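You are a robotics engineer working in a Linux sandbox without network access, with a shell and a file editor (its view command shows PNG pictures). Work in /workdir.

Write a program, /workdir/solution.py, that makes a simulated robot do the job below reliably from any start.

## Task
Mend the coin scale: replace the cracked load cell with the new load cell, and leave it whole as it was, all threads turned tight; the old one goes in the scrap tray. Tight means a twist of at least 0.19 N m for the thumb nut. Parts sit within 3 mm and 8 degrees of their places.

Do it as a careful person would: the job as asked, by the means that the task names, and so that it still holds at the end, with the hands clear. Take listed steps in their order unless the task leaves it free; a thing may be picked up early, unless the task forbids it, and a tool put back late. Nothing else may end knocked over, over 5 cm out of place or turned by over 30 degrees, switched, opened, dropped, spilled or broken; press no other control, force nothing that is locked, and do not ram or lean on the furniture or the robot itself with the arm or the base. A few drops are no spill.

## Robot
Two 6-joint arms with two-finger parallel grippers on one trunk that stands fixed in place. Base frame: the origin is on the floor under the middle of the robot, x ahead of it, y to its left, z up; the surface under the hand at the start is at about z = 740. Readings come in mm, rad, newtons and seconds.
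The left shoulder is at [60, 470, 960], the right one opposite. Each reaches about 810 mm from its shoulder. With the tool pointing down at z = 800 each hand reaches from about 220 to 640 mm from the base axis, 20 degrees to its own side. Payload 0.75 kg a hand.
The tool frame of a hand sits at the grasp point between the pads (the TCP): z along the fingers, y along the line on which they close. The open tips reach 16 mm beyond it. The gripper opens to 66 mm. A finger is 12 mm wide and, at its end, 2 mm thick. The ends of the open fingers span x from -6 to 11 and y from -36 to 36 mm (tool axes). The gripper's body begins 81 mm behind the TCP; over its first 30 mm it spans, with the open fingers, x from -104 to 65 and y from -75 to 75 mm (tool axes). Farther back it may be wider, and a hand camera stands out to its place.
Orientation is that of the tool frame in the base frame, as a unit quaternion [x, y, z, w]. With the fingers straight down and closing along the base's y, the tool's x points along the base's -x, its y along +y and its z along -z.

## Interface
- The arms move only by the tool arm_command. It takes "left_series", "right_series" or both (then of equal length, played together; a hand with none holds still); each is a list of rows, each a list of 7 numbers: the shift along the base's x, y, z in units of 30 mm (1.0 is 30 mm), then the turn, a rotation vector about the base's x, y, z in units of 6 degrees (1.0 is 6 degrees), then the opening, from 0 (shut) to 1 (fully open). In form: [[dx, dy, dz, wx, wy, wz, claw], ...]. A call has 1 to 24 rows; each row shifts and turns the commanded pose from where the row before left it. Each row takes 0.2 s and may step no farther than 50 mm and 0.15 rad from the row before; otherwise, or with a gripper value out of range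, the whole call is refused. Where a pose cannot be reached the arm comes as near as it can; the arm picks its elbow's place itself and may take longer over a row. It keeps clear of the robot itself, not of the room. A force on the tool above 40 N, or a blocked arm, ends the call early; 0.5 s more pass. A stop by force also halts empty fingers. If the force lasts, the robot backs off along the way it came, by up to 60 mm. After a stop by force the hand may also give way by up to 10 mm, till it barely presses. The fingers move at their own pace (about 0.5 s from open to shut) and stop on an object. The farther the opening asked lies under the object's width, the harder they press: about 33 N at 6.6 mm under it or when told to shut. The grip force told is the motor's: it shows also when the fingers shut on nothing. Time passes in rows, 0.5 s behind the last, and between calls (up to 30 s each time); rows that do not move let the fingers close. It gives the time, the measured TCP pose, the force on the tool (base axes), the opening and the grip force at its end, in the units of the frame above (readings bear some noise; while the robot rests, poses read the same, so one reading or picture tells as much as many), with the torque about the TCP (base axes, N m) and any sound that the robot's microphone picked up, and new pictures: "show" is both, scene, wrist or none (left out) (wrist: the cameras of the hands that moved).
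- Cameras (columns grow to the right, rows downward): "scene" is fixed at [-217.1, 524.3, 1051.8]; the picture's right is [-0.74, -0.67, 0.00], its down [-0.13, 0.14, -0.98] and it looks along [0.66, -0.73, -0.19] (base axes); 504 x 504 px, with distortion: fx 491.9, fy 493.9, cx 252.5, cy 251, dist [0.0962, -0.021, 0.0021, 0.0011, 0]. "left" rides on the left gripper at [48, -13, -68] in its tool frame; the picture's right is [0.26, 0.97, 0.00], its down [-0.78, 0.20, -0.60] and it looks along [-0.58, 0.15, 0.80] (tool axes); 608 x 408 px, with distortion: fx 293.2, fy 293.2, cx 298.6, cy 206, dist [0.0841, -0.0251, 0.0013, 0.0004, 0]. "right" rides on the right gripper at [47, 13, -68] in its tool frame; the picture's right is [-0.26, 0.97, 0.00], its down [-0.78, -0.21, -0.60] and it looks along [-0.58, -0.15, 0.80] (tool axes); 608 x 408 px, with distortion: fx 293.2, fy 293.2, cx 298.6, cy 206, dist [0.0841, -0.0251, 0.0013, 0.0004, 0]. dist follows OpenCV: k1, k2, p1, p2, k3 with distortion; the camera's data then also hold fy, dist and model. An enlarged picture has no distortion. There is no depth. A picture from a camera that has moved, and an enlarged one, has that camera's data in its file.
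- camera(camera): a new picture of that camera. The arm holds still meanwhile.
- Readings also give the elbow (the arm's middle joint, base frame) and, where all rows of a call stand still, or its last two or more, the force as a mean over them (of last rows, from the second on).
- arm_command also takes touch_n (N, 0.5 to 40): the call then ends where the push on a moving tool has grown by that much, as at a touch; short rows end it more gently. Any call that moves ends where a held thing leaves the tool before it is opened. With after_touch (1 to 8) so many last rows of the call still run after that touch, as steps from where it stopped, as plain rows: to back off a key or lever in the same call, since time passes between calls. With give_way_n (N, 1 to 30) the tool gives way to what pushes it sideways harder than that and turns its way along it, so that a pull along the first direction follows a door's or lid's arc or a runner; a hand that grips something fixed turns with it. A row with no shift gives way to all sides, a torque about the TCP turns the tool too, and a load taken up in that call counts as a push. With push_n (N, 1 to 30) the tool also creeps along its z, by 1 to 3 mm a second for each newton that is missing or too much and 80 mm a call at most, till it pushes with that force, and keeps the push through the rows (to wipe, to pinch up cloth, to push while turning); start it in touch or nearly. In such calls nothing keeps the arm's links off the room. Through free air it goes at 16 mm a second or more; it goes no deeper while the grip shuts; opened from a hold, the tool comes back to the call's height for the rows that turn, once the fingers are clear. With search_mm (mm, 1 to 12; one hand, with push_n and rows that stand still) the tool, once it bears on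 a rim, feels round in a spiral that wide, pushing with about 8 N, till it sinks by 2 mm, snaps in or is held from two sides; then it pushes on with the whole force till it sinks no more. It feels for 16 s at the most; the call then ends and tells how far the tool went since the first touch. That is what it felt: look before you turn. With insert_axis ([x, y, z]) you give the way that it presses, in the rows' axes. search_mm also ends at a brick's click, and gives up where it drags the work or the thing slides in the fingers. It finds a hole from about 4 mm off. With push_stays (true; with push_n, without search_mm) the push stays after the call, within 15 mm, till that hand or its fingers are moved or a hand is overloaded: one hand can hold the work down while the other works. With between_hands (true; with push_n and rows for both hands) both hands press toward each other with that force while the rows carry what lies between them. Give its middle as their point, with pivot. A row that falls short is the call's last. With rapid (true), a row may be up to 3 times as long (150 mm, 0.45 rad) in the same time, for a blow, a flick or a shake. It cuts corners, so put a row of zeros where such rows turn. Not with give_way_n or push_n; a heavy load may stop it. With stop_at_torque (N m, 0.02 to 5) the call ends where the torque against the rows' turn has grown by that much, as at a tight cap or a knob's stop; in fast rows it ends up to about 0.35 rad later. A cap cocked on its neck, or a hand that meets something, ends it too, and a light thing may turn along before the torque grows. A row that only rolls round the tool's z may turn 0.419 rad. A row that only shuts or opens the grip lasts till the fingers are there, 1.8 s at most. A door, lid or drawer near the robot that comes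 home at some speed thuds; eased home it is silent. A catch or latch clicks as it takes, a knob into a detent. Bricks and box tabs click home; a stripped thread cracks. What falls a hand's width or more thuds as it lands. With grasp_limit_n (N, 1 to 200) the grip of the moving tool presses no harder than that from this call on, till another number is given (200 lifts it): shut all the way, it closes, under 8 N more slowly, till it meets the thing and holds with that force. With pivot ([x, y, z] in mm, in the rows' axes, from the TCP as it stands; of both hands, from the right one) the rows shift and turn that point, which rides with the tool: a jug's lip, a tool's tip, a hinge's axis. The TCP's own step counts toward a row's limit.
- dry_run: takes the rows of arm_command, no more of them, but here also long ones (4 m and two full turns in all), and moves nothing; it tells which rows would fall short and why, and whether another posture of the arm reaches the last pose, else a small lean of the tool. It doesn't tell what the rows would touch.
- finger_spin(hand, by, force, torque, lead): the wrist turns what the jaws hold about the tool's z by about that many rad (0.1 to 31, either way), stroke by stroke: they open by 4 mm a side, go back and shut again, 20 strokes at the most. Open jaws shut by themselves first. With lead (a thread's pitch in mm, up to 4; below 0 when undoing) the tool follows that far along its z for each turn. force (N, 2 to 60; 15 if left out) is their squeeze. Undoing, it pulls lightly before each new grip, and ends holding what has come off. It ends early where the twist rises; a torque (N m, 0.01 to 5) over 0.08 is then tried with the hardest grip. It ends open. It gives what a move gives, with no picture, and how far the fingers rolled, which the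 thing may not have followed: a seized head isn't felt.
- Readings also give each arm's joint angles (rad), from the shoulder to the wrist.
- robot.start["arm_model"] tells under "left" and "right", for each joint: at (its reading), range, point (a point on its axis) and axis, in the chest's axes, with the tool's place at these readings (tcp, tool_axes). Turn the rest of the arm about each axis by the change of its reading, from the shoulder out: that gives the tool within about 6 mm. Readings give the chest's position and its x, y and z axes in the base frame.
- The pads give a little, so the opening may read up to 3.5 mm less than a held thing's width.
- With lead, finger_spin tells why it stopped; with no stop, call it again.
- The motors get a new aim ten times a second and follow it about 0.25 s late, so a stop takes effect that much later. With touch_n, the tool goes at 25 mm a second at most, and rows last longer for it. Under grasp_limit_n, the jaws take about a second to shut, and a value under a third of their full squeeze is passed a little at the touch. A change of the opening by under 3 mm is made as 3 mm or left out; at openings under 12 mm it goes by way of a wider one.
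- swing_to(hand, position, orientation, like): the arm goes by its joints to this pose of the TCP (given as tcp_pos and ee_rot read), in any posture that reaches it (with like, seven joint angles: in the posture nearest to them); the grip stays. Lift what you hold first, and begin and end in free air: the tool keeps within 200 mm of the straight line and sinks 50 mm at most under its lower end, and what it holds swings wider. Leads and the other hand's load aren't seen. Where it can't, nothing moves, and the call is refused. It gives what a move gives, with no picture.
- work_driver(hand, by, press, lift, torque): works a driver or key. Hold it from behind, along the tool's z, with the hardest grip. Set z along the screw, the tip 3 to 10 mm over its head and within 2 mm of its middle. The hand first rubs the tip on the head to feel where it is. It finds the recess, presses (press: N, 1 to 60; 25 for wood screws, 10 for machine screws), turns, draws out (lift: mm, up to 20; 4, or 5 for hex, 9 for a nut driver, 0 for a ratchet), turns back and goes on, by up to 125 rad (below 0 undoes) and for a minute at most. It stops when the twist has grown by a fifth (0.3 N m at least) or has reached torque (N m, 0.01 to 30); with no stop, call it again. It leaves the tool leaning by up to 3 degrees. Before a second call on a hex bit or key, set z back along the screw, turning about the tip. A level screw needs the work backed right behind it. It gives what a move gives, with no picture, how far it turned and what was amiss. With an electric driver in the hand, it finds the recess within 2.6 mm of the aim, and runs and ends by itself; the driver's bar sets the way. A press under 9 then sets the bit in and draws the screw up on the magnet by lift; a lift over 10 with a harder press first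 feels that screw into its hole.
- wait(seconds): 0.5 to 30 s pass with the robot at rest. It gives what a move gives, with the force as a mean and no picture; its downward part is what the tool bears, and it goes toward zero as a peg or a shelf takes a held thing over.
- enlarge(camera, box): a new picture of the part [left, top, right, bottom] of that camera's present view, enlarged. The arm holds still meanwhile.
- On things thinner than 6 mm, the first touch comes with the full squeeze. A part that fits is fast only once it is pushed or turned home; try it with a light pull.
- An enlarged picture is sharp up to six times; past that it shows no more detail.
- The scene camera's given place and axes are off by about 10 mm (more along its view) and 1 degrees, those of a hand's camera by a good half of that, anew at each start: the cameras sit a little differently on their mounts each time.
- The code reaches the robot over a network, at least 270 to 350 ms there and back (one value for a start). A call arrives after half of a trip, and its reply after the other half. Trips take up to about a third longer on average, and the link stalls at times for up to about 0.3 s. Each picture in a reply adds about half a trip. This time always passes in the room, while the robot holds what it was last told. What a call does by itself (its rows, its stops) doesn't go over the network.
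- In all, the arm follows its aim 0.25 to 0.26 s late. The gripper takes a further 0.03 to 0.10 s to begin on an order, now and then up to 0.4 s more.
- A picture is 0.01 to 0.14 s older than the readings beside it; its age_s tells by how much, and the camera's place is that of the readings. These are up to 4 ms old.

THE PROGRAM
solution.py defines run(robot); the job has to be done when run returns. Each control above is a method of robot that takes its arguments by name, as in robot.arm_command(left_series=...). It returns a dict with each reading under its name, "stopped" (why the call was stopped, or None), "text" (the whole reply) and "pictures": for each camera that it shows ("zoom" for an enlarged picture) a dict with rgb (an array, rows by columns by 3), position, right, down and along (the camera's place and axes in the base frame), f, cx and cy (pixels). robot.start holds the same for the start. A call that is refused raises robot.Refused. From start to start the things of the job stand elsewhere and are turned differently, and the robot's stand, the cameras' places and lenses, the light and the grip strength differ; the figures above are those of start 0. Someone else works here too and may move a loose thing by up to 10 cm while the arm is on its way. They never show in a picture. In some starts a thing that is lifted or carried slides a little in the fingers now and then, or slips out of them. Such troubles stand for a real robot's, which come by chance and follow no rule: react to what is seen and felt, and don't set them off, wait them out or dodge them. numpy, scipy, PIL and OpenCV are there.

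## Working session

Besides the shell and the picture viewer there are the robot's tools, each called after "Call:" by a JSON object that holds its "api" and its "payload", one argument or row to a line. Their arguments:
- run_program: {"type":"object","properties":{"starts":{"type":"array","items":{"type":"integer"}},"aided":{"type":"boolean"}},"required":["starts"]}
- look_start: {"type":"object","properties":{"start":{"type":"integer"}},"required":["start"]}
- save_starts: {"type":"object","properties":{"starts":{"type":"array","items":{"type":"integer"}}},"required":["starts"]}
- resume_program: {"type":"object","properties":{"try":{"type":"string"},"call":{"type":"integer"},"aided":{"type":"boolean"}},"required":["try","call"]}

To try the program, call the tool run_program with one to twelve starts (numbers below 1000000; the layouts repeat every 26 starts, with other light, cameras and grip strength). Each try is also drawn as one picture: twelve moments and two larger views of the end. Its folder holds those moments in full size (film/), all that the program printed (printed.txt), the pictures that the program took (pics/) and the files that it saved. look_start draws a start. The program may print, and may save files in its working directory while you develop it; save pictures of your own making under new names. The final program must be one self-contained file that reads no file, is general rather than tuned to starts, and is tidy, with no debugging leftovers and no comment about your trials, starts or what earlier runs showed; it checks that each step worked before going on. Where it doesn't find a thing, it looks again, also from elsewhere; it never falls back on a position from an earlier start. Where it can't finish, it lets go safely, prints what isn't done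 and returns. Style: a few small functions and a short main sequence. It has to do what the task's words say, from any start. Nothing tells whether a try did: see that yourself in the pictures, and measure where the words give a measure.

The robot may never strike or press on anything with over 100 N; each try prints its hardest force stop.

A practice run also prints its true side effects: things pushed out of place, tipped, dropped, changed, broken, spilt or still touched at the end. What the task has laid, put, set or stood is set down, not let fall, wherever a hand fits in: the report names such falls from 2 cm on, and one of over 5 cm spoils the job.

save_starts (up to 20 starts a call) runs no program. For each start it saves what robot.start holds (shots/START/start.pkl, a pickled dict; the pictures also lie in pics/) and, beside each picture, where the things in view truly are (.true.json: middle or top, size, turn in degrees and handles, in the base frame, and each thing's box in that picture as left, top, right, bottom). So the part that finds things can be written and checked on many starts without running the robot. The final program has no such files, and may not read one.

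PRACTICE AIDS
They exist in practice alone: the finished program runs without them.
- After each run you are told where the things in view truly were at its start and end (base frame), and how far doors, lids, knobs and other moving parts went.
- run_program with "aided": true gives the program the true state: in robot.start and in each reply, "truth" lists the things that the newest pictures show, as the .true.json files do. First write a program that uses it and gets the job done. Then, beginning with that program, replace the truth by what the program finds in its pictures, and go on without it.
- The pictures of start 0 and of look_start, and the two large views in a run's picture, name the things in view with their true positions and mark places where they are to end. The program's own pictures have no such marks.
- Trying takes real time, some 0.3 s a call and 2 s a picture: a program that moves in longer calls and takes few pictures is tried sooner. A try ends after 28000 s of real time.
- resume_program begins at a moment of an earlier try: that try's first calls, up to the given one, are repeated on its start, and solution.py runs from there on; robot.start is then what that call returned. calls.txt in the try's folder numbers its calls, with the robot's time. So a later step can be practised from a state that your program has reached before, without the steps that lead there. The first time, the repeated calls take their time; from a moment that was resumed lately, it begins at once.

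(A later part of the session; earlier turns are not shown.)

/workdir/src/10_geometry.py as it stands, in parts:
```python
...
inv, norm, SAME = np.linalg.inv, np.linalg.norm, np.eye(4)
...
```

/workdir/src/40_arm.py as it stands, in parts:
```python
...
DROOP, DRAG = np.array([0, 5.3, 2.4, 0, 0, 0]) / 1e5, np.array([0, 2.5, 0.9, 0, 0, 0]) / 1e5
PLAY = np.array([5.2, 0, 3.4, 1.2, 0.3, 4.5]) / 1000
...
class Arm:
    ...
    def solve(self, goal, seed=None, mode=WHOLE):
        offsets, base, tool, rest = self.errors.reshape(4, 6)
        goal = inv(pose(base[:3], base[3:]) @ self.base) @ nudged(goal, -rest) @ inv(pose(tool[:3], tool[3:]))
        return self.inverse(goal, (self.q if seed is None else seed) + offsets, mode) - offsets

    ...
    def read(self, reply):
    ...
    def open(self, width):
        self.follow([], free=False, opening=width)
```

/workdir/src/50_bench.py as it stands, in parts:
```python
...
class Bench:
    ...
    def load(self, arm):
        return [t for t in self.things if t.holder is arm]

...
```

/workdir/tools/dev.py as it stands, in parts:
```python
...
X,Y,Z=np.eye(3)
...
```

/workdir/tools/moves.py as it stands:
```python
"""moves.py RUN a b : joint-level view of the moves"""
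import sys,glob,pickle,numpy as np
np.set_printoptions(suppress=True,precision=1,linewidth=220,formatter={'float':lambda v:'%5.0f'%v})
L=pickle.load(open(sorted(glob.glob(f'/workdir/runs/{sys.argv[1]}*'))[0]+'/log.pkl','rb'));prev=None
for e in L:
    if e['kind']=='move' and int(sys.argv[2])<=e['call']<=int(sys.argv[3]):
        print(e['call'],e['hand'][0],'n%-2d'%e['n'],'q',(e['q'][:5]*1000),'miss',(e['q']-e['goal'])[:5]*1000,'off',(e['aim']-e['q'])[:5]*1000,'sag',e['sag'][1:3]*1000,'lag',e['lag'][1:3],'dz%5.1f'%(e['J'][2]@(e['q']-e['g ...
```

```bash
cd /workdir; cat > tmp/a2.py <<'EOF'
exec(open('/workdir/tools/dev.py').read())
for d in sorted(glob.glob('/workdir/runs/020_*')):
    if not os.path.exists(d+'/log.pkl'): continue
    L=pickle.load(open(d+'/log.pkl','rb'))
    for h in ('left','right'):
        print(d[-2:],h,[(e['call'],int(norm((e['J']@(e['q']-e['goal']))[:3])),'S' if e['stop'] else '') for e in L if e['kind']=='move' and e['hand']==h and (e['free'] and norm((e['J']@(e['q']-e['goal']))[:3])>14 or e['stop'] and 'torque' not in e['stop'])][:10])
EOF
python3 tmp/a2.py; grep -h 'arm_command' runs/020_start{40,41,46,51,49}/log.txt | grep -v torque | cut -c1-420 | head -20
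```

```text
40 left []
40 right [(1399, 59, 'S')]
41 left [(152, 18, ''), (155, 23, ''), (156, 50, ''), (161, 97, ''), (163, 26, ''), (166, 4631, 'S'), (179, 2650, ''), (183, 170, ''), (189, 111, ''), (192, 36, '')]
41 right [(231, 56, ''), (234, 246, ''), (237, 433, ''), (242, 222, ''), (245, 219, ''), (249, 219, ''), (252, 218, ''), (255, 218, ''), (258, 219, ''), (261, 220, '')]
42 left []
42 right []
43 left []
43 right [(62, 97, 'S')]
44 left []
44 right []
45 left []
45 right []
46 left [(592, 123, ''), (594, 47, ''), (597, 217, ''), (600, 217, ''), (603, 217, ''), (608, 86, ''), (611, 19, ''), (613, 19, ''), (616, 30, ''), (626, 21, '')]
46 right [(318, 38, ''), (321, 218, ''), (324, 203, ''), (327, 204, ''), (331, 83, ''), (334, 80, ''), (337, 75, ''), (340, 250, ''), (343, 237, ''), (346, 237, '')]
48 left []
48 right []
49 left [(517, 34, ''), (531, 19, '')]
49 right []
50 left []
50 right []
51 left [(370, 61, ''), (372, 49, ''), (374, 201, ''), (377, 45, ''), (379, 44, ''), (381, 42, ''), (384, 39, ''), (386, 19, ''), (389, 87, ''), (392, 62, '')]
51 right []
[370 743s] arm_command {} -> left joints allow a turn about the tool's z of: [4.014, -1.92] | stops so far: 1, the hardest at 40 N | stopped in row 2 (left hand): the force on the tool passed its limit at 40 N (the readings are from after the stop); the commanded pose is now the measured one
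[1399 2215s] arm_command {'touch_n': 8} -> right joints allow a turn about the tool's z of: [0.698, -5.411] | stops so far: 1, the hardest at 40 N | stopped in row 7 (right hand): the force on the tool changed by as much as was asked; the commanded pose now lies on the row's line, as far along as the tool got
[166 369s] arm_command {} -> left hand out of reach, approached as far as the arm can: row 7 (row 7: joint 5 at its end (1 is at the shoulder); short by 18.0 mm and 0.017 rad) | left joints allow a turn about the tool's z of: [0.0, 0.0] | stops so far: 1 | stopped in row 8 (left hand): the arm was blocked; the commanded pose is now the measured one
[239 560s] arm_command {'rapid': True} -> left joints allow a turn about the tool's z of: [2.269, -3.665] | stops so far: 2 | stopped in row 9 (left hand): the arm was blocked (hand on the other arm); the commanded pose is now the measured one
[558 1455s] arm_command {} -> left joints allow a turn about the tool's z of: [4.712, -1.222] | stops so far: 3, the hardest at 41 N | stopped in row 5 (left hand): the force on the tool passed its limit at 41 N (the readings are from after the stop); the commanded pose is now the measured one
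[603 1571s] arm_command {'rapid': True} -> right joints allow a turn about the tool's z of: [2.443, -3.665] | stops so far: 4, the hardest at 43 N | stopped in row 6 (right hand): the force on the tool passed its limit at 43 N (the readings are from after the stop); the commanded pose is now the measured one
[606 1579s] arm_command {'rapid': True} -> right joints allow a turn about the tool's z of: [2.618, -3.491] | stops so far: 5, the hardest at 43 N | stopped in row 4 (right hand): the force on the tool passed its limit at 41 N (the readings are from after the stop); the commanded pose is now the measured one
[609 1586s] arm_command {'rapid': True} -> right hand out of reach, approached as far as the arm can: row 3 (row 3: joint 2 at its end (1 is at the shoulder); short by 21.0 mm and 0.192 rad) | right joints allow a turn about the tool's z of: [2.618, -3.491] | stops so far: 6, the hardest at 43 N | stopped in row 4 (right hand): the force on the tool passed its limit at 40 N (the readings are from after the stop) (han
[364 954s] arm_command {'rapid': True} -> right hand out of reach, approached as far as the arm can: row 1 (row 1: joint 2 at its end (1 is at the shoulder); short by 18.0 mm and 0.14 rad) | right joints allow a turn about the tool's z of: [3.142, -2.793] | stops so far: 1, the hardest at 47 N | stopped in row 2 (right hand): the force on the tool passed its limit at 47 N (the readings are from after the stop); the c
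[748 1819s] arm_command {'rapid': True} -> left joints allow a turn about the tool's z of: [2.443, -3.491] | stops so far: 1, the hardest at 40 N | stopped in row 4 (left hand): the force on the tool passed its limit at 40 N (the readings are from after the stop); the commanded pose is now the measured one
[755 1830s] arm_command {} -> left joints allow a turn about the tool's z of: [2.618, -3.316] | stops so far: 2, the hardest at 40 N | stopped in row 3 (left hand): the force on the tool passed its limit at 40 N (the readings are from after the stop); the commanded pose is now the measured one
[756 1832s] arm_command {} -> left hand out of reach, approached as far as the arm can: row 3 (row 3: joint 2 at its end (1 is at the shoulder); short by 20.0 mm and 0.052 rad) | left joints allow a turn about the tool's z of: [2.618, -3.316] | stops so far: 3, the hardest at 40 N | stopped in row 4 (left hand): the force on the tool passed its limit at 40 N (the readings are from after the stop); the commanded pose 
```

```bash
cd /workdir; python3 tools/moves.py 020_start41 145 168; echo; python3 tools/moves.py 020_start51 355 376; echo; python3 tools/moves.py 020_start49 508 535; echo;  python3 tools/moves.py 020_start46 305 324; python3 tools/moves.py 020_start40 358 372
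```

```text
145 l n14 q [  734  1062   565   124  1488] miss [    0     4   -17    -2    18] off [    1   -31     6     1   -12] sag [    5    -4] lag [    0     0] dz  2.7 Fz  4.8 w25 
146 l n14 q [  734  1070   543   118  1504] miss [    0     8   -22    -4    19] off [    1   -35    11     3   -13] sag [    5    -4] lag [   -0     0] dz  1.8 Fz -0.7 w38 F
148 l n1  q [  734  1086   531   122  1497] miss [   -1    10   -12     1    -5] off [    2   -22     1     3    -3] sag [    3    -4] lag [    1     0] dz -2.2 Fz  0.3 w38 F
149 l n1  q [  734  1081   498   123  1526] miss [    0    -1   -33     0    16] off [    1   -46    22     0   -15] sag [    2    -4] lag [   -1     0] dz 10.8 Fz -0.2 w38 F
150 l n1  q [  734  1109   479   124  1530] miss [    0    10   -19     2    -3] off [    1   -25     8    -2    -5] sag [   -0    -4] lag [    1     0] dz  0.1 Fz  0.4 w38 F
151 l n14 q [  735  1139   409   125  1565] miss [    1    30   -70     3    20] off [   -0   -62    59    -4   -22] sag [   -0    -4] lag [    0     0] dz  3.1 Fz -0.4 w24 
152 l n14 q [  735  1132   366   119  1612] miss [   -0    -8   -43     0    17] off [    1   -23    33    -1   -20] sag [   -0    -4] lag [    0     0] dz 17.8 Fz  2.0 w38 F
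154 l n1  q [  736  1146   371   115  1591] miss [    1   -25     5     1    -9] off [    1     8   -16    -2     6] sag [    5    -4] lag [    1     0] dz 13.5 Fz  3.3 w38 F
155 l n1  q [  736  1144   343   113  1614] miss [   -0   -24   -28     0    15] off [    1    14    17    -2   -11] sag [   10    -4] lag [    1     0] dz 22.8 Fz  3.7 w38 F
156 l n1  q [  736  1127   289   113  1635] miss [    0   -54   -54    -0    19] off [    1    48    43    -0   -28] sag [   21    -4] lag [    1     0] dz 49.5 Fz 10.2 w38 F
157 l n14 q [  735  1169   219   116  1721] miss [   -1    39   -70     3    28] off [    2   -36    59    -4   -36] sag [   21    -4] lag [    1     0] dz -2.6 Fz  3.4 w0 
158 l n3  q [  736  1116   274   114  1730] miss [    1   -63   160    -2   -97] off [    0    67  -177     2    89] sag [   33   -36] lag [    1    -1] dz -9.9 Fz  0.8 w10 F
159 l n12 q [  764   956   603   251  1683] miss [    1    44   -52    -3    18] off [    6   -54    16     4    -6] sag [   25   -25] lag [   -1     1] dz -9.5 Fz -0.9 w66 F
161 l n23 q [  742  1151   362    81  2112] miss [   44   -22  -152    31  -376] off [  -48    35   119   -29   385] sag [   29     5] lag [    1    -1] dz  8.1 Fz -5.5 w66 F
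163 l n8  q [  894  1225   130  -256  1838] miss [  152   367  -625  -427   181] off [ -174  -380   630   423  -141] sag [  -40    40] lag [   -1     1] dz-16.3 Fz -2.5 w66 F
166 l n53 q [  921  1038   100  -391  2233] miss [  190 -8219   -16  2647  6582] off [  -46   205   159   -51  -179] sag [  -40    40] lag [   -1    -1] dz4299.1 Fz -2.9 w66 F
167 r n22 q [ 1095   628  1203    99  1395] miss [   -3     0    -1    -2     2] off [    7   -14   -12     5     2] sag [    0    -1] lag [    1    -1] dz  0.1 Fz -0.4 w66 F

356 l n1  q [  783  1061   573   -54  1481] miss [    2    -4     0    -3    -3] off [   -3   -21    16    -3   -15] sag [   -9    23] lag [    1     0] dz  2.6 Fz  1.5 w38 F
357 l n1  q [  782  1079   554   -53  1500] miss [   -1    13   -19     3    15] off [   -1   -36    35   -10   -31] sag [  -11    23] lag [    1     0] dz -2.1 Fz  0.3 w38 F
358 l n1  q [  782  1078   541   -57  1493] miss [    0     3   -13    -3    -5] off [   -2   -63    29    -7   -25] sag [  -13    23] lag [   -1     0] dz  2.2 Fz -2.3 w38 F
360 l n15 q [  699  1074   536   197  1510] miss [    9    -3     1   -13    -9] off [  -16   -27     9     8   -12] sag [  -13    23] lag [    1    -1] dz  0.8 Fz  0.1 w24 
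361 l n11 q [  781  1068   535   -52  1510] miss [   -0     8   -29    -0    12] off [    4   -38    38    -7   -32] sag [  -15    29] lag [    1    -1] dz  3.9 Fz  1.0 w38 F
363 l n1  q [  783  1083   531   -52  1510] miss [    2    -3    -5    -2     0] off [   -3   -30    26    -3   -23] sag [  -14    29] lag [    1     0] dz  3.0 Fz  0.3 w38 F
364 l n1  q [  782  1095   514   -54  1517] miss [   -0     7   -16     0     4] off [   -1   -37    38    -8   -27] sag [  -16    29] lag [    1     0] dz  0.9 Fz  1.9 w38 F
365 l n1  q [  782  1097   488   -55  1532] miss [   -0     2   -26    -1     6] off [   -1   -50    48    -5   -31] sag [  -16    29] lag [   -0     0] dz  6.9 Fz -0.4 w38 F
367 l n3  q [  778  1133   300   -61  1657] miss [    1   -44    88    -1   -61] off [   -1    11   -73    -5    35] sag [   -7    11] lag [    1    -1] dz -0.1 Fz  0.5 w10 F
368 l n7  q [  769  1061   368   195  1874] miss [    2    37   -72    -5    35] off [   -8   -87    83     0   -48] sag [  -14    26] lag [   -1     1] dz -0.8 Fz -1.0 w66 F
370 l n15 q [  752  1142   330    92  2177] miss [   26    35  -186    56  -189] off [  -33   -62   204   -62   168] sag [  -21    40] lag [    1    -1] dz  2.7 Fz -1.7 w66 F
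372 l n5  q [  815   913   628   -47  1541] miss [   67   -49    64  -170  -281] off [  -88   -14   -25   154   298] sag [  -11    27] lag [   -1     1] dz 13.8 Fz  0.3 w66 F
374 l n10 q [  919  1104   243  -300  1621] miss [ -146   334  -686  -534    56] off [  129  -365   711   553   -16] sag [  -40    40] lag [    1     1] dz 44.5 Fz  0.1 w66 F

509 l n4  q [  830  1026   723   284  1087] miss [    0    -9    11     0    -7] off [    0     4   -46    -1    23] sag [   13   -26] lag [    1     0] dz  2.1 Fz  1.1 w29 
511 l n5  q [  830  1029   744   288  1058] miss [   -0   -12     9    -0    -4] off [    0     7   -37     0    19] sag [   13   -26] lag [    1     1] dz  4.6 Fz  5.4 w29 
513 l n2  q [  829  1026   752   293  1049] miss [   -1    -9     3     3     1] off [    1     4   -31    -3    14] sag [   13   -26] lag [    1     1] dz  4.6 Fz  8.1 w29 
515 l n5  q [  829   992   734   283  1091] miss [    0   -11     7    -2    -3] off [    0   -27   -48    -0    19] sag [   13   -26] lag [   -1    -1] dz  4.3 Fz -2.6 w29 
517 l n8  q [  867  1148   424   134  1369] miss [   -1  -210   315     6  -194] off [    7   204  -352    -8   207] sag [   40   -40] lag [    1    -1] dz 34.9 Fz 15.4 w29 F
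519 l n1  q [  860  1176   378   165  1372] miss [    3   -37    75     3   -17] off [   -7    58  -129    -5    60] sag [   40   -40] lag [    1    -1] dz -1.2 Fz  7.9 w29 F
520 l n1  q [  861  1132   471   166  1300] miss [    1   -45    92    11   -43] off [   -1    77  -141   -16    84] sag [   40   -40] lag [    1     0] dz -0.6 Fz 13.1 w29 F
521 l n1  q [  865  1116   503   157  1277] miss [    3   -17    32     2    -5] off [   -4    29   -80   -12    47] sag [   40   -40] lag [    0     0] dz -0.1 Fz  7.8 w29 F
523 l n1  q [  851  1111   518   200  1267] miss [    4    -1     8    -2     9] off [   -9    -9   -49    -3    32] sag [   40   -40] lag [   -1     1] dz -2.4 Fz  1.5 w29 F
524 l n1  q [  851  1106   522   186  1266] miss [   -1    -3     4    -5    14] off [   -0    -7   -53    -1    22] sag [   40   -40] lag [   -1     0] dz -0.6 Fz -0.9 w29 F
525 l n1  q [  851  1106   532   192  1248] miss [    0    -2    10    -1    -0] off [   -1     9   -58     0    33] sag [   40   -40] lag [   -0     0] dz -2.3 Fz  1.6 w29 F
527 l n1  q [  869  1140   450   151  1329] miss [    6   -10    27     7   -19] off [   -2    33   -82   -12    54] sag [   40   -40] lag [    1    -1] dz -1.6 Fz  4.2 w29 F
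528 l n1  q [  873  1129   474   134  1299] miss [    4    -9    24     4     0] off [   -6    23   -72   -12    39] sag [   40   -40] lag [    0     0] dz -2.3 Fz  8.1 w29 F
529 l n1  q [  876  1105   523   121  1265] miss [    3   -22    49     2   -18] off [   -5    11   -98   -10    56] sag [   40   -40] lag [   -1     0] dz -2.3 Fz  2.1 w29 F
531 l n1  q [  866  1158   414   157  1350] miss [    5  -181   306     7  -175] off [  -12   203  -360   -13   216] sag [   40   -40] lag [    1    -1] dz 18.9 Fz 15.5 w29 F
532 l n1  q [  870  1145   445   143  1307] miss [    4   -14    31     3   -13] off [   -7    47   -79   -14    54] sag [   40   -40] lag [    1     0] dz -0.7 Fz 14.2 w29 F
533 l n1  q [  875  1132   469   129  1294] miss [    5    -9    24     1    -7] off [   -8    10   -73   -13    53] sag [   40   -40] lag [   -1     0] dz -2.3 Fz  4.1 w29 F
535 l n4  q [  876  1116   502   127  1271] miss [    1   -27    33    -3   -15] off [   -4    54   -82    -9    61] sag [   40   -40] lag [    1     0] dz  6.5 Fz 13.6 w29 

305 l n17 q [   98  -439  2294   -29  1282] miss [    2     1    -3    -1     0] off [   -7   -18   -10     3    15] sag [   -1   -11] lag [   -1     1] dz  0.6 Fz  0.2 w66 F
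306 r n11 q [  455  -116  2290    96  1129] miss [   -8     2     2     3    -1] off [   13    -1   -27    -1    11] sag [    7   -15] lag [    1    -1] dz -0.9 Fz -0.2 w66 F
308 r n17 q [  345   -34  2194  -220   968] miss [   -1     3    -2    -3     2] off [   -3    -4   -25     2     8] sag [    6   -15] lag [    1    -1] dz -0.3 Fz  0.5 w66 F
311 r n25 q [  500   -17  2171   200   904] miss [   -2     1    -3     2     1] off [    9    -4   -24     0     9] sag [    6   -14] lag [    1    -1] dz  0.3 Fz -1.0 w66 F
313 r n18 q [  824   751   966   132  1540] miss [    3    -9    20    -3   -12] off [    3     0   -46     2    22] sag [    8   -18] lag [    1    -1] dz -1.1 Fz -1.2 w66 F
315 r n15 q [  747   820   836  -172  1534] miss [   -1    -3     4     2     3] off [   -3    -5   -35    -2    13] sag [    8   -19] lag [    1    -1] dz  0.1 Fz -0.1 w66 F
318 r n31 q [  803  1126   461    79  2194] miss [  -31   -22   -30   -34  -164] off [   37    18     3    36   177] sag [   13   -13] lag [    1    -1] dz -4.0 Fz -0.9 w66 F
321 r n27 q [  626   109  1908    -7  1340] miss [  472   643  -459    -8    25] off [ -470  -645   445    14    16] sag [  -40    40] lag [   -1     1] dz-100.1 Fz -0.5 w66 F
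322 l n20 q [  831   763   940   107  1557] miss [   -0     1    -4     1     8] off [    5   -17   -19     1     7] sag [   -1   -10] lag [    1    -1] dz  0.8 Fz -1.0 w66 F
324 r n8  q [  621    66  1983     5  1301] miss [  469   600  -385     3   -13] off [ -515  -654   424     8    49] sag [  -40    40] lag [   -1     1] dz-96.4 Fz -0.4 w66 F
359 l n15 q [  741  1096   515    80  1521] miss [    4    -4     6   -12    -9] off [  -11   -22     2     9    -3] sag [  -10    21] lag [    1    -1] dz  0.8 Fz  1.0 w25 
360 l n11 q [  819  1069   563  -137  1482] miss [    2     2    -9    -1     4] off [    2   -29    17    -5   -16] sag [  -10    23] lag [    1    -1] dz  1.3 Fz  0.7 w38 F
362 l n1  q [  820  1084   547  -139  1493] miss [    1    10   -16     2    13] off [   -3   -38    32    -7   -28] sag [  -12    23] lag [    1     0] dz -0.9 Fz  0.5 w38 F
364 l n15 q [  742  1101   512    82  1520] miss [    5    -6     8   -11    -8] off [  -12   -24     2     7    -4] sag [  -12    23] lag [    1    -1] dz  0.8 Fz  0.9 w24 
365 l n11 q [  818  1085   536  -137  1496] miss [    1    14   -35    -1    21] off [    2   -43    45    -5   -33] sag [  -15    30] lag [    1    -1] dz  2.1 Fz  1.0 w38 F
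367 l n1  q [  818  1089   523  -137  1502] miss [    0     1   -13     0     3] off [   -3   -41    36    -5   -28] sag [  -17    30] lag [    1     0] dz  3.6 Fz -0.2 w38 F
368 l n1  q [  818  1103   497  -138  1522] miss [    0     8   -26     1    13] off [   -2   -47    49    -6   -37] sag [  -20    30] lag [    1     0] dz  3.1 Fz  0.7 w38 F
369 l n1  q [  818  1110   476  -142  1532] miss [   -1     2   -21    -4     4] off [   -2   -45    44    -3   -34] sag [  -21    30] lag [    1     0] dz  5.4 Fz  0.4 w38 F
371 l n3  q [  815  1146   315  -147  1683] miss [    0    -8    42    -2   -13] off [   -3   -36     4    -2   -21] sag [  -21    28] lag [    1    -1] dz -7.8 Fz -1.7 w29 F
372 l n11 q [  771   963   547   -99  1831] miss [    5   -31    47   -21   -33] off [  -10   -45     0    10    -5] sag [  -17    22] lag [   -1     1] dz  3.6 Fz  0.0 w66 F
```

```bash
cd /workdir; cat > tmp/a3.py <<'EOF'
exec(open('/workdir/tools/dev.py').read())
np.set_printoptions(formatter={'float':lambda v:'%5.1f'%v})
for d in sorted(glob.glob('/workdir/runs/020_*')):
    if not os.path.exists(d+'/log.pkl'): continue
    L=pickle.load(open(d+'/log.pkl','rb'))
    for h in ('left','right'):
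        M=[e for e in L if e['kind']=='move' and e['hand']==h];A=[];y=[];E=[];k=0
        for e in M:
            if e['stop'] or e['q'][2]<0.4 or (e['free'] and norm((e['J']@(e['q']-e['goal']))[:3])>14): break
            k+=e['free']
            if k>10 and e['free'] and e['n']>3 and (np.abs(e['lag'])>0.9)[1:3].all():
                lev=e['J'][2];u=e['q']-e['aim']+DROOP*lev+e['lag']*(PLAY+DRAG*abs(lev))
                Ji=inv(e['J']);B=np.eye(6);B[3:,3:]=e['T'][:3,:3]
                A.append(np.c_[Ji@B*1000,-np.diag(DROOP*lev)[:,1:3]*1000,-np.diag(e['lag']*(PLAY+DRAG*abs(lev)))*1000]);y.append(u*1000);E.append(e['q'][2])
        if len(y)<12: continue
        A=np.array(A);y=np.array(y);E=np.array(E);X=A.reshape(-1,A.shape[2]);p=np.linalg.solve(X.T@X+np.diag([.1]*6+[10]*8),X.T@y.ravel());r=y-A@p
        print(d[-2:],h[0],'%3d'%len(y),'c',p[:6],'droop',p[6:8],'fric',p[8:],'raw',np.sqrt((y**2).mean(0)),'res',r.std(0),'e<.7 %d'%(E<.7).sum(),r[E<.7].std(0)[1:3] if (E<.7).sum()>2 else '')
EOF
python3 tmp/a3.py
```

```text
40 l  42 c [ -0.6  -1.6  -3.3  -0.1   0.3  -0.0] droop [ -0.3   0.9] fric [ -0.0  -0.1  -0.4   0.6  -0.7   0.8] raw [  3.7   8.0  17.6   5.4  11.7   7.1] res [  1.5   6.5  12.7   2.7   8.0   2.8] e<.7 31 [  7.0  14.3]
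40 r  46 c [ -0.9  -0.2  -1.8   0.3   0.4  -0.2] droop [ -0.1  -0.5] fric [  0.1   0.1  -0.7   0.7   2.0   0.1] raw [  5.8   7.2  14.4   7.2  12.3   9.6] res [  3.5   5.0  10.0   3.0   7.9   5.0] e<.7 3 [  6.6  13.5]
41 r  16 c [  1.4   0.7  -2.0   0.1   0.2   0.2] droop [ -0.6   1.1] fric [ -0.1  -0.6   0.2   0.5   0.4   0.3] raw [  3.3   5.6  10.9   3.2   7.7   6.6] res [  2.1   2.8   4.3   2.9   2.6   2.9] e<.7 2 
42 l  49 c [  0.3  -0.4  -5.4   0.0   0.2   0.1] droop [ -0.5   1.7] fric [  0.0   0.3   1.4   0.9   5.5   1.0] raw [  2.6  11.8  23.9   5.3  14.6   6.2] res [  2.0   8.4  16.4   2.8  10.8   3.5] e<.7 37 [  8.8  17.4]
42 r  14 c [  0.3  -0.5  -0.4   0.0   0.2  -0.0] droop [  0.1  -0.5] fric [ -0.0   0.2   0.1   0.2   1.1   0.5] raw [  3.3   5.4   6.3   4.9   4.8   5.6] res [  3.0   3.8   4.6   3.2   4.6   2.9] e<.7 1 
44 l  13 c [  3.4  -1.4  -6.6  -0.3   0.2   0.1] droop [ -0.7   3.0] fric [ -0.2   0.3   0.8  -0.0   0.1   0.5] raw [  2.0   5.5  11.2   5.0   7.0   2.4] res [  1.1   4.9   9.1   2.1   6.7   2.2] e<.7 12 [  5.1   9.5]
44 r  87 c [  1.4  -0.5  -1.3   0.1   0.1  -0.1] droop [ -0.2   0.2] fric [ -0.1   0.0   0.2   0.1   0.0   0.6] raw [  4.0   3.7   5.2   3.4   5.8   7.8] res [  2.7   2.7   3.9   2.1   3.8   4.1] e<.7 9 [  3.9   7.2]
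45 l  78 c [  0.7  -0.3  -2.3  -0.1  -0.0   0.0] droop [ -0.2   0.2] fric [  0.4   0.1   0.6  -0.6  -1.3   0.6] raw [  4.5   3.6   6.0   2.7   7.6   6.3] res [  3.0   3.2   5.1   2.4   4.8   4.8] e<.7 6 [  3.7   7.3]
45 r 146 c [  0.4   1.5  -0.7   0.1  -0.1   0.1] droop [ -0.1   0.2] fric [ -0.0   0.1   0.4  -0.2   1.1   0.7] raw [  4.6   5.3  10.1   3.1   6.2   8.3] res [  2.2   4.3   7.5   3.3   5.2   5.1] e<.7 21 [  7.5  14.5]
46 l 107 c [ -0.3  -1.3  -3.0  -0.2   0.3   0.5] droop [ -0.1   0.5] fric [ -0.4   0.3   1.0  -1.4   2.0   0.4] raw [  4.6   9.7  17.6   4.5  13.7   7.8] res [  4.0   7.2  13.6   2.5   9.1   5.0] e<.7 31 [ 10.3  19.1]
46 r  39 c [ -1.0  -0.1  -2.5  -0.1   0.0  -0.1] droop [ -0.4   0.4] fric [  0.0  -0.3   0.4  -0.1  -0.0   0.9] raw [  2.7   6.8  14.2   2.1  10.1   6.1] res [  2.6   3.2   4.6   1.9   3.6   3.7] e<.7 0 
48 l  21 c [ -0.3   0.0  -0.6   0.1   0.2   0.2] droop [ -0.2   0.5] fric [ -0.0  -0.1   0.2   0.1   0.2  -0.0] raw [  2.0   6.7   9.4   3.5   7.3   4.4] res [  2.1   3.1   4.6   2.3   3.4   3.0] e<.7 0 
49 l  46 c [ -0.5   0.4  -3.3   0.1  -0.0  -0.1] droop [ -0.3   1.2] fric [  0.1   0.1   0.5   1.0   2.7   0.8] raw [  1.9  14.8  30.3   2.4  18.7   3.6] res [  1.7   8.4  16.3   3.1  10.2   3.7] e<.7 34 [  9.2  17.8]
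50 r 129 c [ -0.3   1.1  -2.3  -0.2  -0.0  -0.2] droop [ -0.2   0.2] fric [ -0.0   0.1   0.3  -0.5   1.4   0.7] raw [  3.7   4.2   8.9   3.0   9.6   5.4] res [  2.9   3.7   6.3   2.2   5.1   3.8] e<.7 13 [  6.6  12.8]
51 l  36 c [ -0.4  -2.1   0.8  -0.1   0.1   0.0] droop [ -0.1   0.5] fric [ -0.2   0.2   0.4   0.9   1.2   0.2] raw [  2.8   7.5  19.3   5.2  12.4   7.1] res [  1.5   4.7   9.4   3.5   6.4   4.5] e<.7 25 [  5.0  10.4]
51 r  98 c [  1.5   0.8  -2.3   0.0  -0.0  -0.2] droop [ -0.2   0.2] fric [  0.1   0.1   0.1  -0.3   2.0   0.5] raw [  3.3   7.1   8.9   3.1   8.2   6.0] res [  2.3   5.1   6.1   2.6   3.8   3.8] e<.7 11 [  8.4  13.6]
```

```bash
cd /workdir; ls; wc -l src/*; cat src/40_arm.py
```

```text
dev
exp
old
pics
runs
shots
solution.py
src
start0
tmp
tools
  155 src/10_geometry.py
   43 src/20_models.py
  196 src/30_photo.py
  204 src/40_arm.py
  262 src/50_bench.py
  339 src/60_skills.py
  133 src/70_nuts.py
  109 src/80_main.py
 1441 total
# ---------------------------------------------------------------- an arm

JOINTS = [0, 1, 3, 4, 5, 6]
# By how much the soft joints yield to weight and to friction (rad; DROOP and DRAG for each mm of lever).
DROOP, DRAG = np.array([0, 5.3, 2.4, 0, 0, 0]) / 1e5, np.array([0, 2.5, 0.9, 0, 0, 0]) / 1e5
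PLAY = np.array([5.2, 0, 3.4, 1.2, 0.3, 4.5]) / 1000
LASTING = np.r_[0.03, 0.015, 0.015, 0.05, 0.05, 0.05, 30, 30, 10, 0.4, 0.4, 5, 1.2, 1.2, 1.2, 0.4, 0.4, 0.4]
PASSING = np.r_[1, 1, 1, 0.25, 0.25, 0.25]
# What a move heeds of a pose, and the joints it uses: a fine one aims the fingertips with shoulder and wrist alone.
WHOLE = np.diag([1, 1, 1, 3, 3, 3.0]), np.ones(6)
FINE = (np.array([[1, 0, 0, 0, -0.35, 0], [0, 1, 0, 0.35, 0, 0], [0, 0, 1, 0, 0, 0], [0, 0, 0, 0, 0, 1]]),
        np.array([0, 1, 0, 1, 1, 1]))


class Trouble(Exception):
    """A step did not work."""


def skew(v):
    return np.array([[0, -v[2], v[1]], [v[2], 0, -v[0]], [-v[1], v[0], 0]])


class Arm:
    """An arm that learns its errors from pictures; its poses are the tool's, in the scale's axes.

    The errors are the joints' offsets, those of the base and the tool, and a rest that fades with travel."""

    def __init__(self, robot, name):
        self.robot, self.name, self.side = robot, name, 1 if name == 'left' else -1
        model = robot.start['arm_model'][name]
        chest = pose(robot.start['chest position'])
        chest[:3, :3] = Rotation.from_matrix(np.transpose(robot.start['chest axes'])).as_matrix()
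        self.zero, self.limits = np.array(model['at'])[JOINTS], np.array(model['range'])[JOINTS]
        self.pivots, axes = carry(chest, model['point'])[JOINTS], np.array(model['axis'])[JOINTS] @ chest[:3, :3].T
        self.axes = axes / norm(axes, axis=1, keepdims=True)
        self.home = chest @ pose(model['tcp'], Rotation.from_matrix(np.transpose(model['tool_axes'])).as_rotvec(True))
        self.base, self.errors, self.doubt = np.eye(4), np.zeros(24), np.diag(np.r_[LASTING, PASSING] ** 2)
        self.q, self.opening, self.unsure = self.zero, 66, 0.7
        self.sag, self.short, self.lag = np.zeros((3, 6))
        self.read(robot.start)
        self.aim, self.mount = self.aim_for(self.q), None

    def forward(self, q):
        """The tool's pose by the motors, and how it changes with each joint."""
        T, axes, pivots = np.eye(4), [], []
        for axis, pivot, angle in zip(self.axes, self.pivots, np.degrees(q - self.zero)):
            axes.append(T[:3, :3] @ axis)
            pivots.append(carry(T, pivot))
            turn = pose(pivot, axis * angle)
            turn[:3, 3] -= turn[:3, :3] @ pivot
            T = T @ turn
        T = T @ self.home
        return T, np.vstack([np.cross(axes, T[:3, 3] - pivots).T, np.degrees(axes).T])

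    def inverse(self, goal, q, mode=WHOLE):
        heed, use = mode
        for _ in range(25):
            T, J = self.forward(q)
            miss, J = heed @ gap(T, goal), heed @ J * use
            if norm(miss) < 0.01:
                break
            step = np.linalg.solve(J.T @ J + 5 * np.eye(6), J.T @ miss)
            q = q + step / max(1, np.abs(step[:5]).max() / 0.4)
            q[2] = max(q[2], 0.1)
        return np.r_[q[:5], (q[5] + np.pi) % (2 * np.pi) - np.pi]

    def placed(self, q, errors=None):
        offsets, base, tool, rest = (self.errors if errors is None else errors).reshape(4, 6)
        return nudged(pose(base[:3], base[3:]) @ self.base @ self.forward(q + offsets)[0] @ pose(tool[:3], tool[3:]), rest)

    def solve(self, goal, seed=None, mode=WHOLE):
        offsets, base, tool, rest = self.errors.reshape(4, 6)
        goal = inv(pose(base[:3], base[3:]) @ self.base) @ nudged(goal, -rest) @ inv(pose(tool[:3], tool[3:]))
        return self.inverse(goal, (self.q if seed is None else seed) + offsets, mode) - offsets

    def strain(self, goal):
        """How near to the end of its reach the arm is at this pose: 0 is easy, inf is beyond it."""
        wrist = carry(inv(self.base), carry(goal, (0, 0, -200)))
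        if norm(wrist - self.pivots[1]) > 640:
            return np.inf
        q = self.solve(goal)
        room = np.minimum(q - self.limits[:, 0], self.limits[:, 1] - q)
        if room[2] < 0.3 or room.min() < 0.12 or q[4] < 0.55 or norm(gap(self.placed(q), goal)) > 0.5:
            return np.inf
        return max(0, 0.75 - room[2]) ** 2 * 20

    @property
    def now(self):
        return self.placed(self.q)

    @property
    def view(self):
        """Takes the scale's axes to the camera's."""
        return self.mount @ inv(self.now)

    def read(self, reply):
        told = pose(reply[self.name + '_tcp_pos'], Rotation.from_quat(reply[self.name + '_ee_rot']).as_rotvec(True))
        q = self.inverse(told, np.array(reply[self.name + '_joint angles'])[JOINTS])
        fade = np.r_[np.ones(18), np.full(6, np.exp(-0.02 - norm(q - self.q) / 0.4))]
        self.errors = self.errors * fade
        self.doubt = self.doubt * np.outer(fade, fade) + np.diag(
            np.r_[LASTING * 0.003, PASSING] ** 2 * (1 - fade[-1] ** 2))
        self.q, self.reply, self.width = q, reply, reply[self.name + '_gripper_width']
        self.force, self.moment = (np.array(reply[self.name + k]) for k in ('_contact_force', '_moment'))

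    def sensitivity(self):
        steps = np.diag(np.r_[LASTING, PASSING] / 100)
        return np.column_stack([gap(self.now, self.placed(self.q, self.errors + s)) / s.sum() for s in steps])

    def learn(self, seen, noise):
        """Take in a sighting of the tool's pose, with its covariance; one that is far off is refused."""
        H, miss = self.sensitivity(), gap(self.now, seen)
        spread = inv(H @ self.doubt @ H.T + noise)
        if miss @ spread @ miss > 50:
            self.doubt[18:, 18:] += np.diag(4 * PASSING ** 2)
            return False
        gain = self.doubt @ H.T @ spread
        self.errors, self.doubt = self.errors + gain @ miss, self.doubt - gain @ H @ self.doubt
        self.doubt = (self.doubt + self.doubt.T) / 2
        return True

    def photo(self):
        return Photo(self.robot.camera(camera=self.name)['pictures'][self.name])

    def aim_for(self, q):
        """What to ask of the soft joints so that they come to rest at q."""
        lever = self.forward(q)[1][2]
        return q + DROOP * lever + self.lag * (PLAY + DRAG * np.abs(lever)) + self.sag + self.short

    def rows_to(self, q):
        aim = self.aim_for(q)
        step = gap(self.forward(self.aim)[0], self.forward(aim)[0])
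        count = int(max(norm(step[:3]) / 48, norm(step[3:]) / 25)) + 1
        self.aim = aim
        return [[*(step[:3] / 30 / count), *(step[3:] / 6 / count), self.opening / 66]] * count

    def follow(self, path, free=True, opening=None, **options):
        """Open or shut the fingers, then run through these joint angles; gives the reason for a stop.

        Each joint is led by its friction; one that is to stand still is eased to where friction holds it best."""
        path, rows = np.array([self.q, *path]), []
        moves = (np.ptp(path, axis=0) > 0.001) & (opening is None)
        self.lag, self.short = self.lag * moves, self.short * moves
        if opening is not None:
            rows += self.rows_to(self.q)
            self.opening = min(opening, 66)
            rows += self.rows_to(self.q)
        aims = [self.aim]
        for step, q in zip(np.diff(path, axis=0), path[1:]):
            self.lag, self.short = np.clip(self.lag + step / 0.002, -1, 1), self.short * np.exp(-np.abs(step) / 0.012)
            rows += self.rows_to(q)
            aims.append(self.aim)
        for part in np.array_split(np.array(rows), (len(rows) + 23) // 24):
            rapid = {'rapid': True} if norm(part[:, 3:6], axis=1).max() > 1.4 else {}
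            reply = self.robot.arm_command(**{self.name + '_series': part.tolist()}, **rapid, **options)
            self.read(reply)
            if reply['stopped']:
                way, aims = (np.linspace([p[0], *p[:-1]], p, 20).reshape(-1, 6) for p in (path, aims))
                self.aim, self.unsure = aims[norm(way - self.q, axis=1).argmin()], 0.7
                return reply['stopped']
        if free:
            self.adapt((self.short + path[-1] - self.q) * (np.abs(self.lag) > 0.5))
        return None

    def adapt(self, missed):
        """Share out what the joints missed by: to the aim, which a stop leaves unsure, to the sag, to this move."""
        self.aim, missed = self.aim - self.unsure * missed, (1 - self.unsure) * missed
        self.sag, self.short = np.clip(self.sag + 0.2 * missed, -0.04, 0.04), np.clip(0.8 * missed, -0.012, 0.012)
        self.unsure *= 0.6

    def line(self, start, goal, pace=30):
        """Joint angles along a straight line, with a soft start and end."""
        first = self.solve(start)
        last = self.solve(goal, first)
        turns = np.abs(last - first) @ [1, 0, 0, 1, 1, 0.4]
        count, path = int(1.4 * max(norm(gap(start, goal)[:3]) / pace, turns / 0.12)) + 1, []
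        for t in (1 - np.cos(np.arange(1, count + 1) / count * np.pi)) / 2:
            q = first + t * (last - first)
            T = self.placed(q)
            T[:3, 3] = start[:3, 3] + t * (goal[:3, 3] - start[:3, 3])
            path.append(self.solve(T, q))
        return path

    def move(self, *goals, pace=30, **options):
        path = [q for a, b in zip((self.now,) + goals, goals) for q in self.line(a, b, pace)]
        return self.follow(path, **options)

    def press(self, goals):
        """Make a fine step to each of these poses, which the held thing may be kept from."""
        return self.follow([self.solve(goal, mode=FINE) for goal in goals], free=False)

    def trim(self, goal, within=1.0, height=2.0):
        """Creep up on a pose in free air, sideways to within that much; tells whether it was there already."""
        for count in range(3):
            miss = FINE[0] @ gap(self.now, goal)
            fits = abs(miss[2]) < height
            if fits and norm(miss * [1, 1, 0, 0.8]) < within:
                return count == 0
            leaning = norm(gap(self.now, goal)[3:5]) > 1.5
            self.follow([self.solve(raised(goal, -miss[2] * fits), mode=WHOLE if leaning else FINE)])
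        return False

    def open(self, width):
        self.follow([], free=False, opening=width)
```

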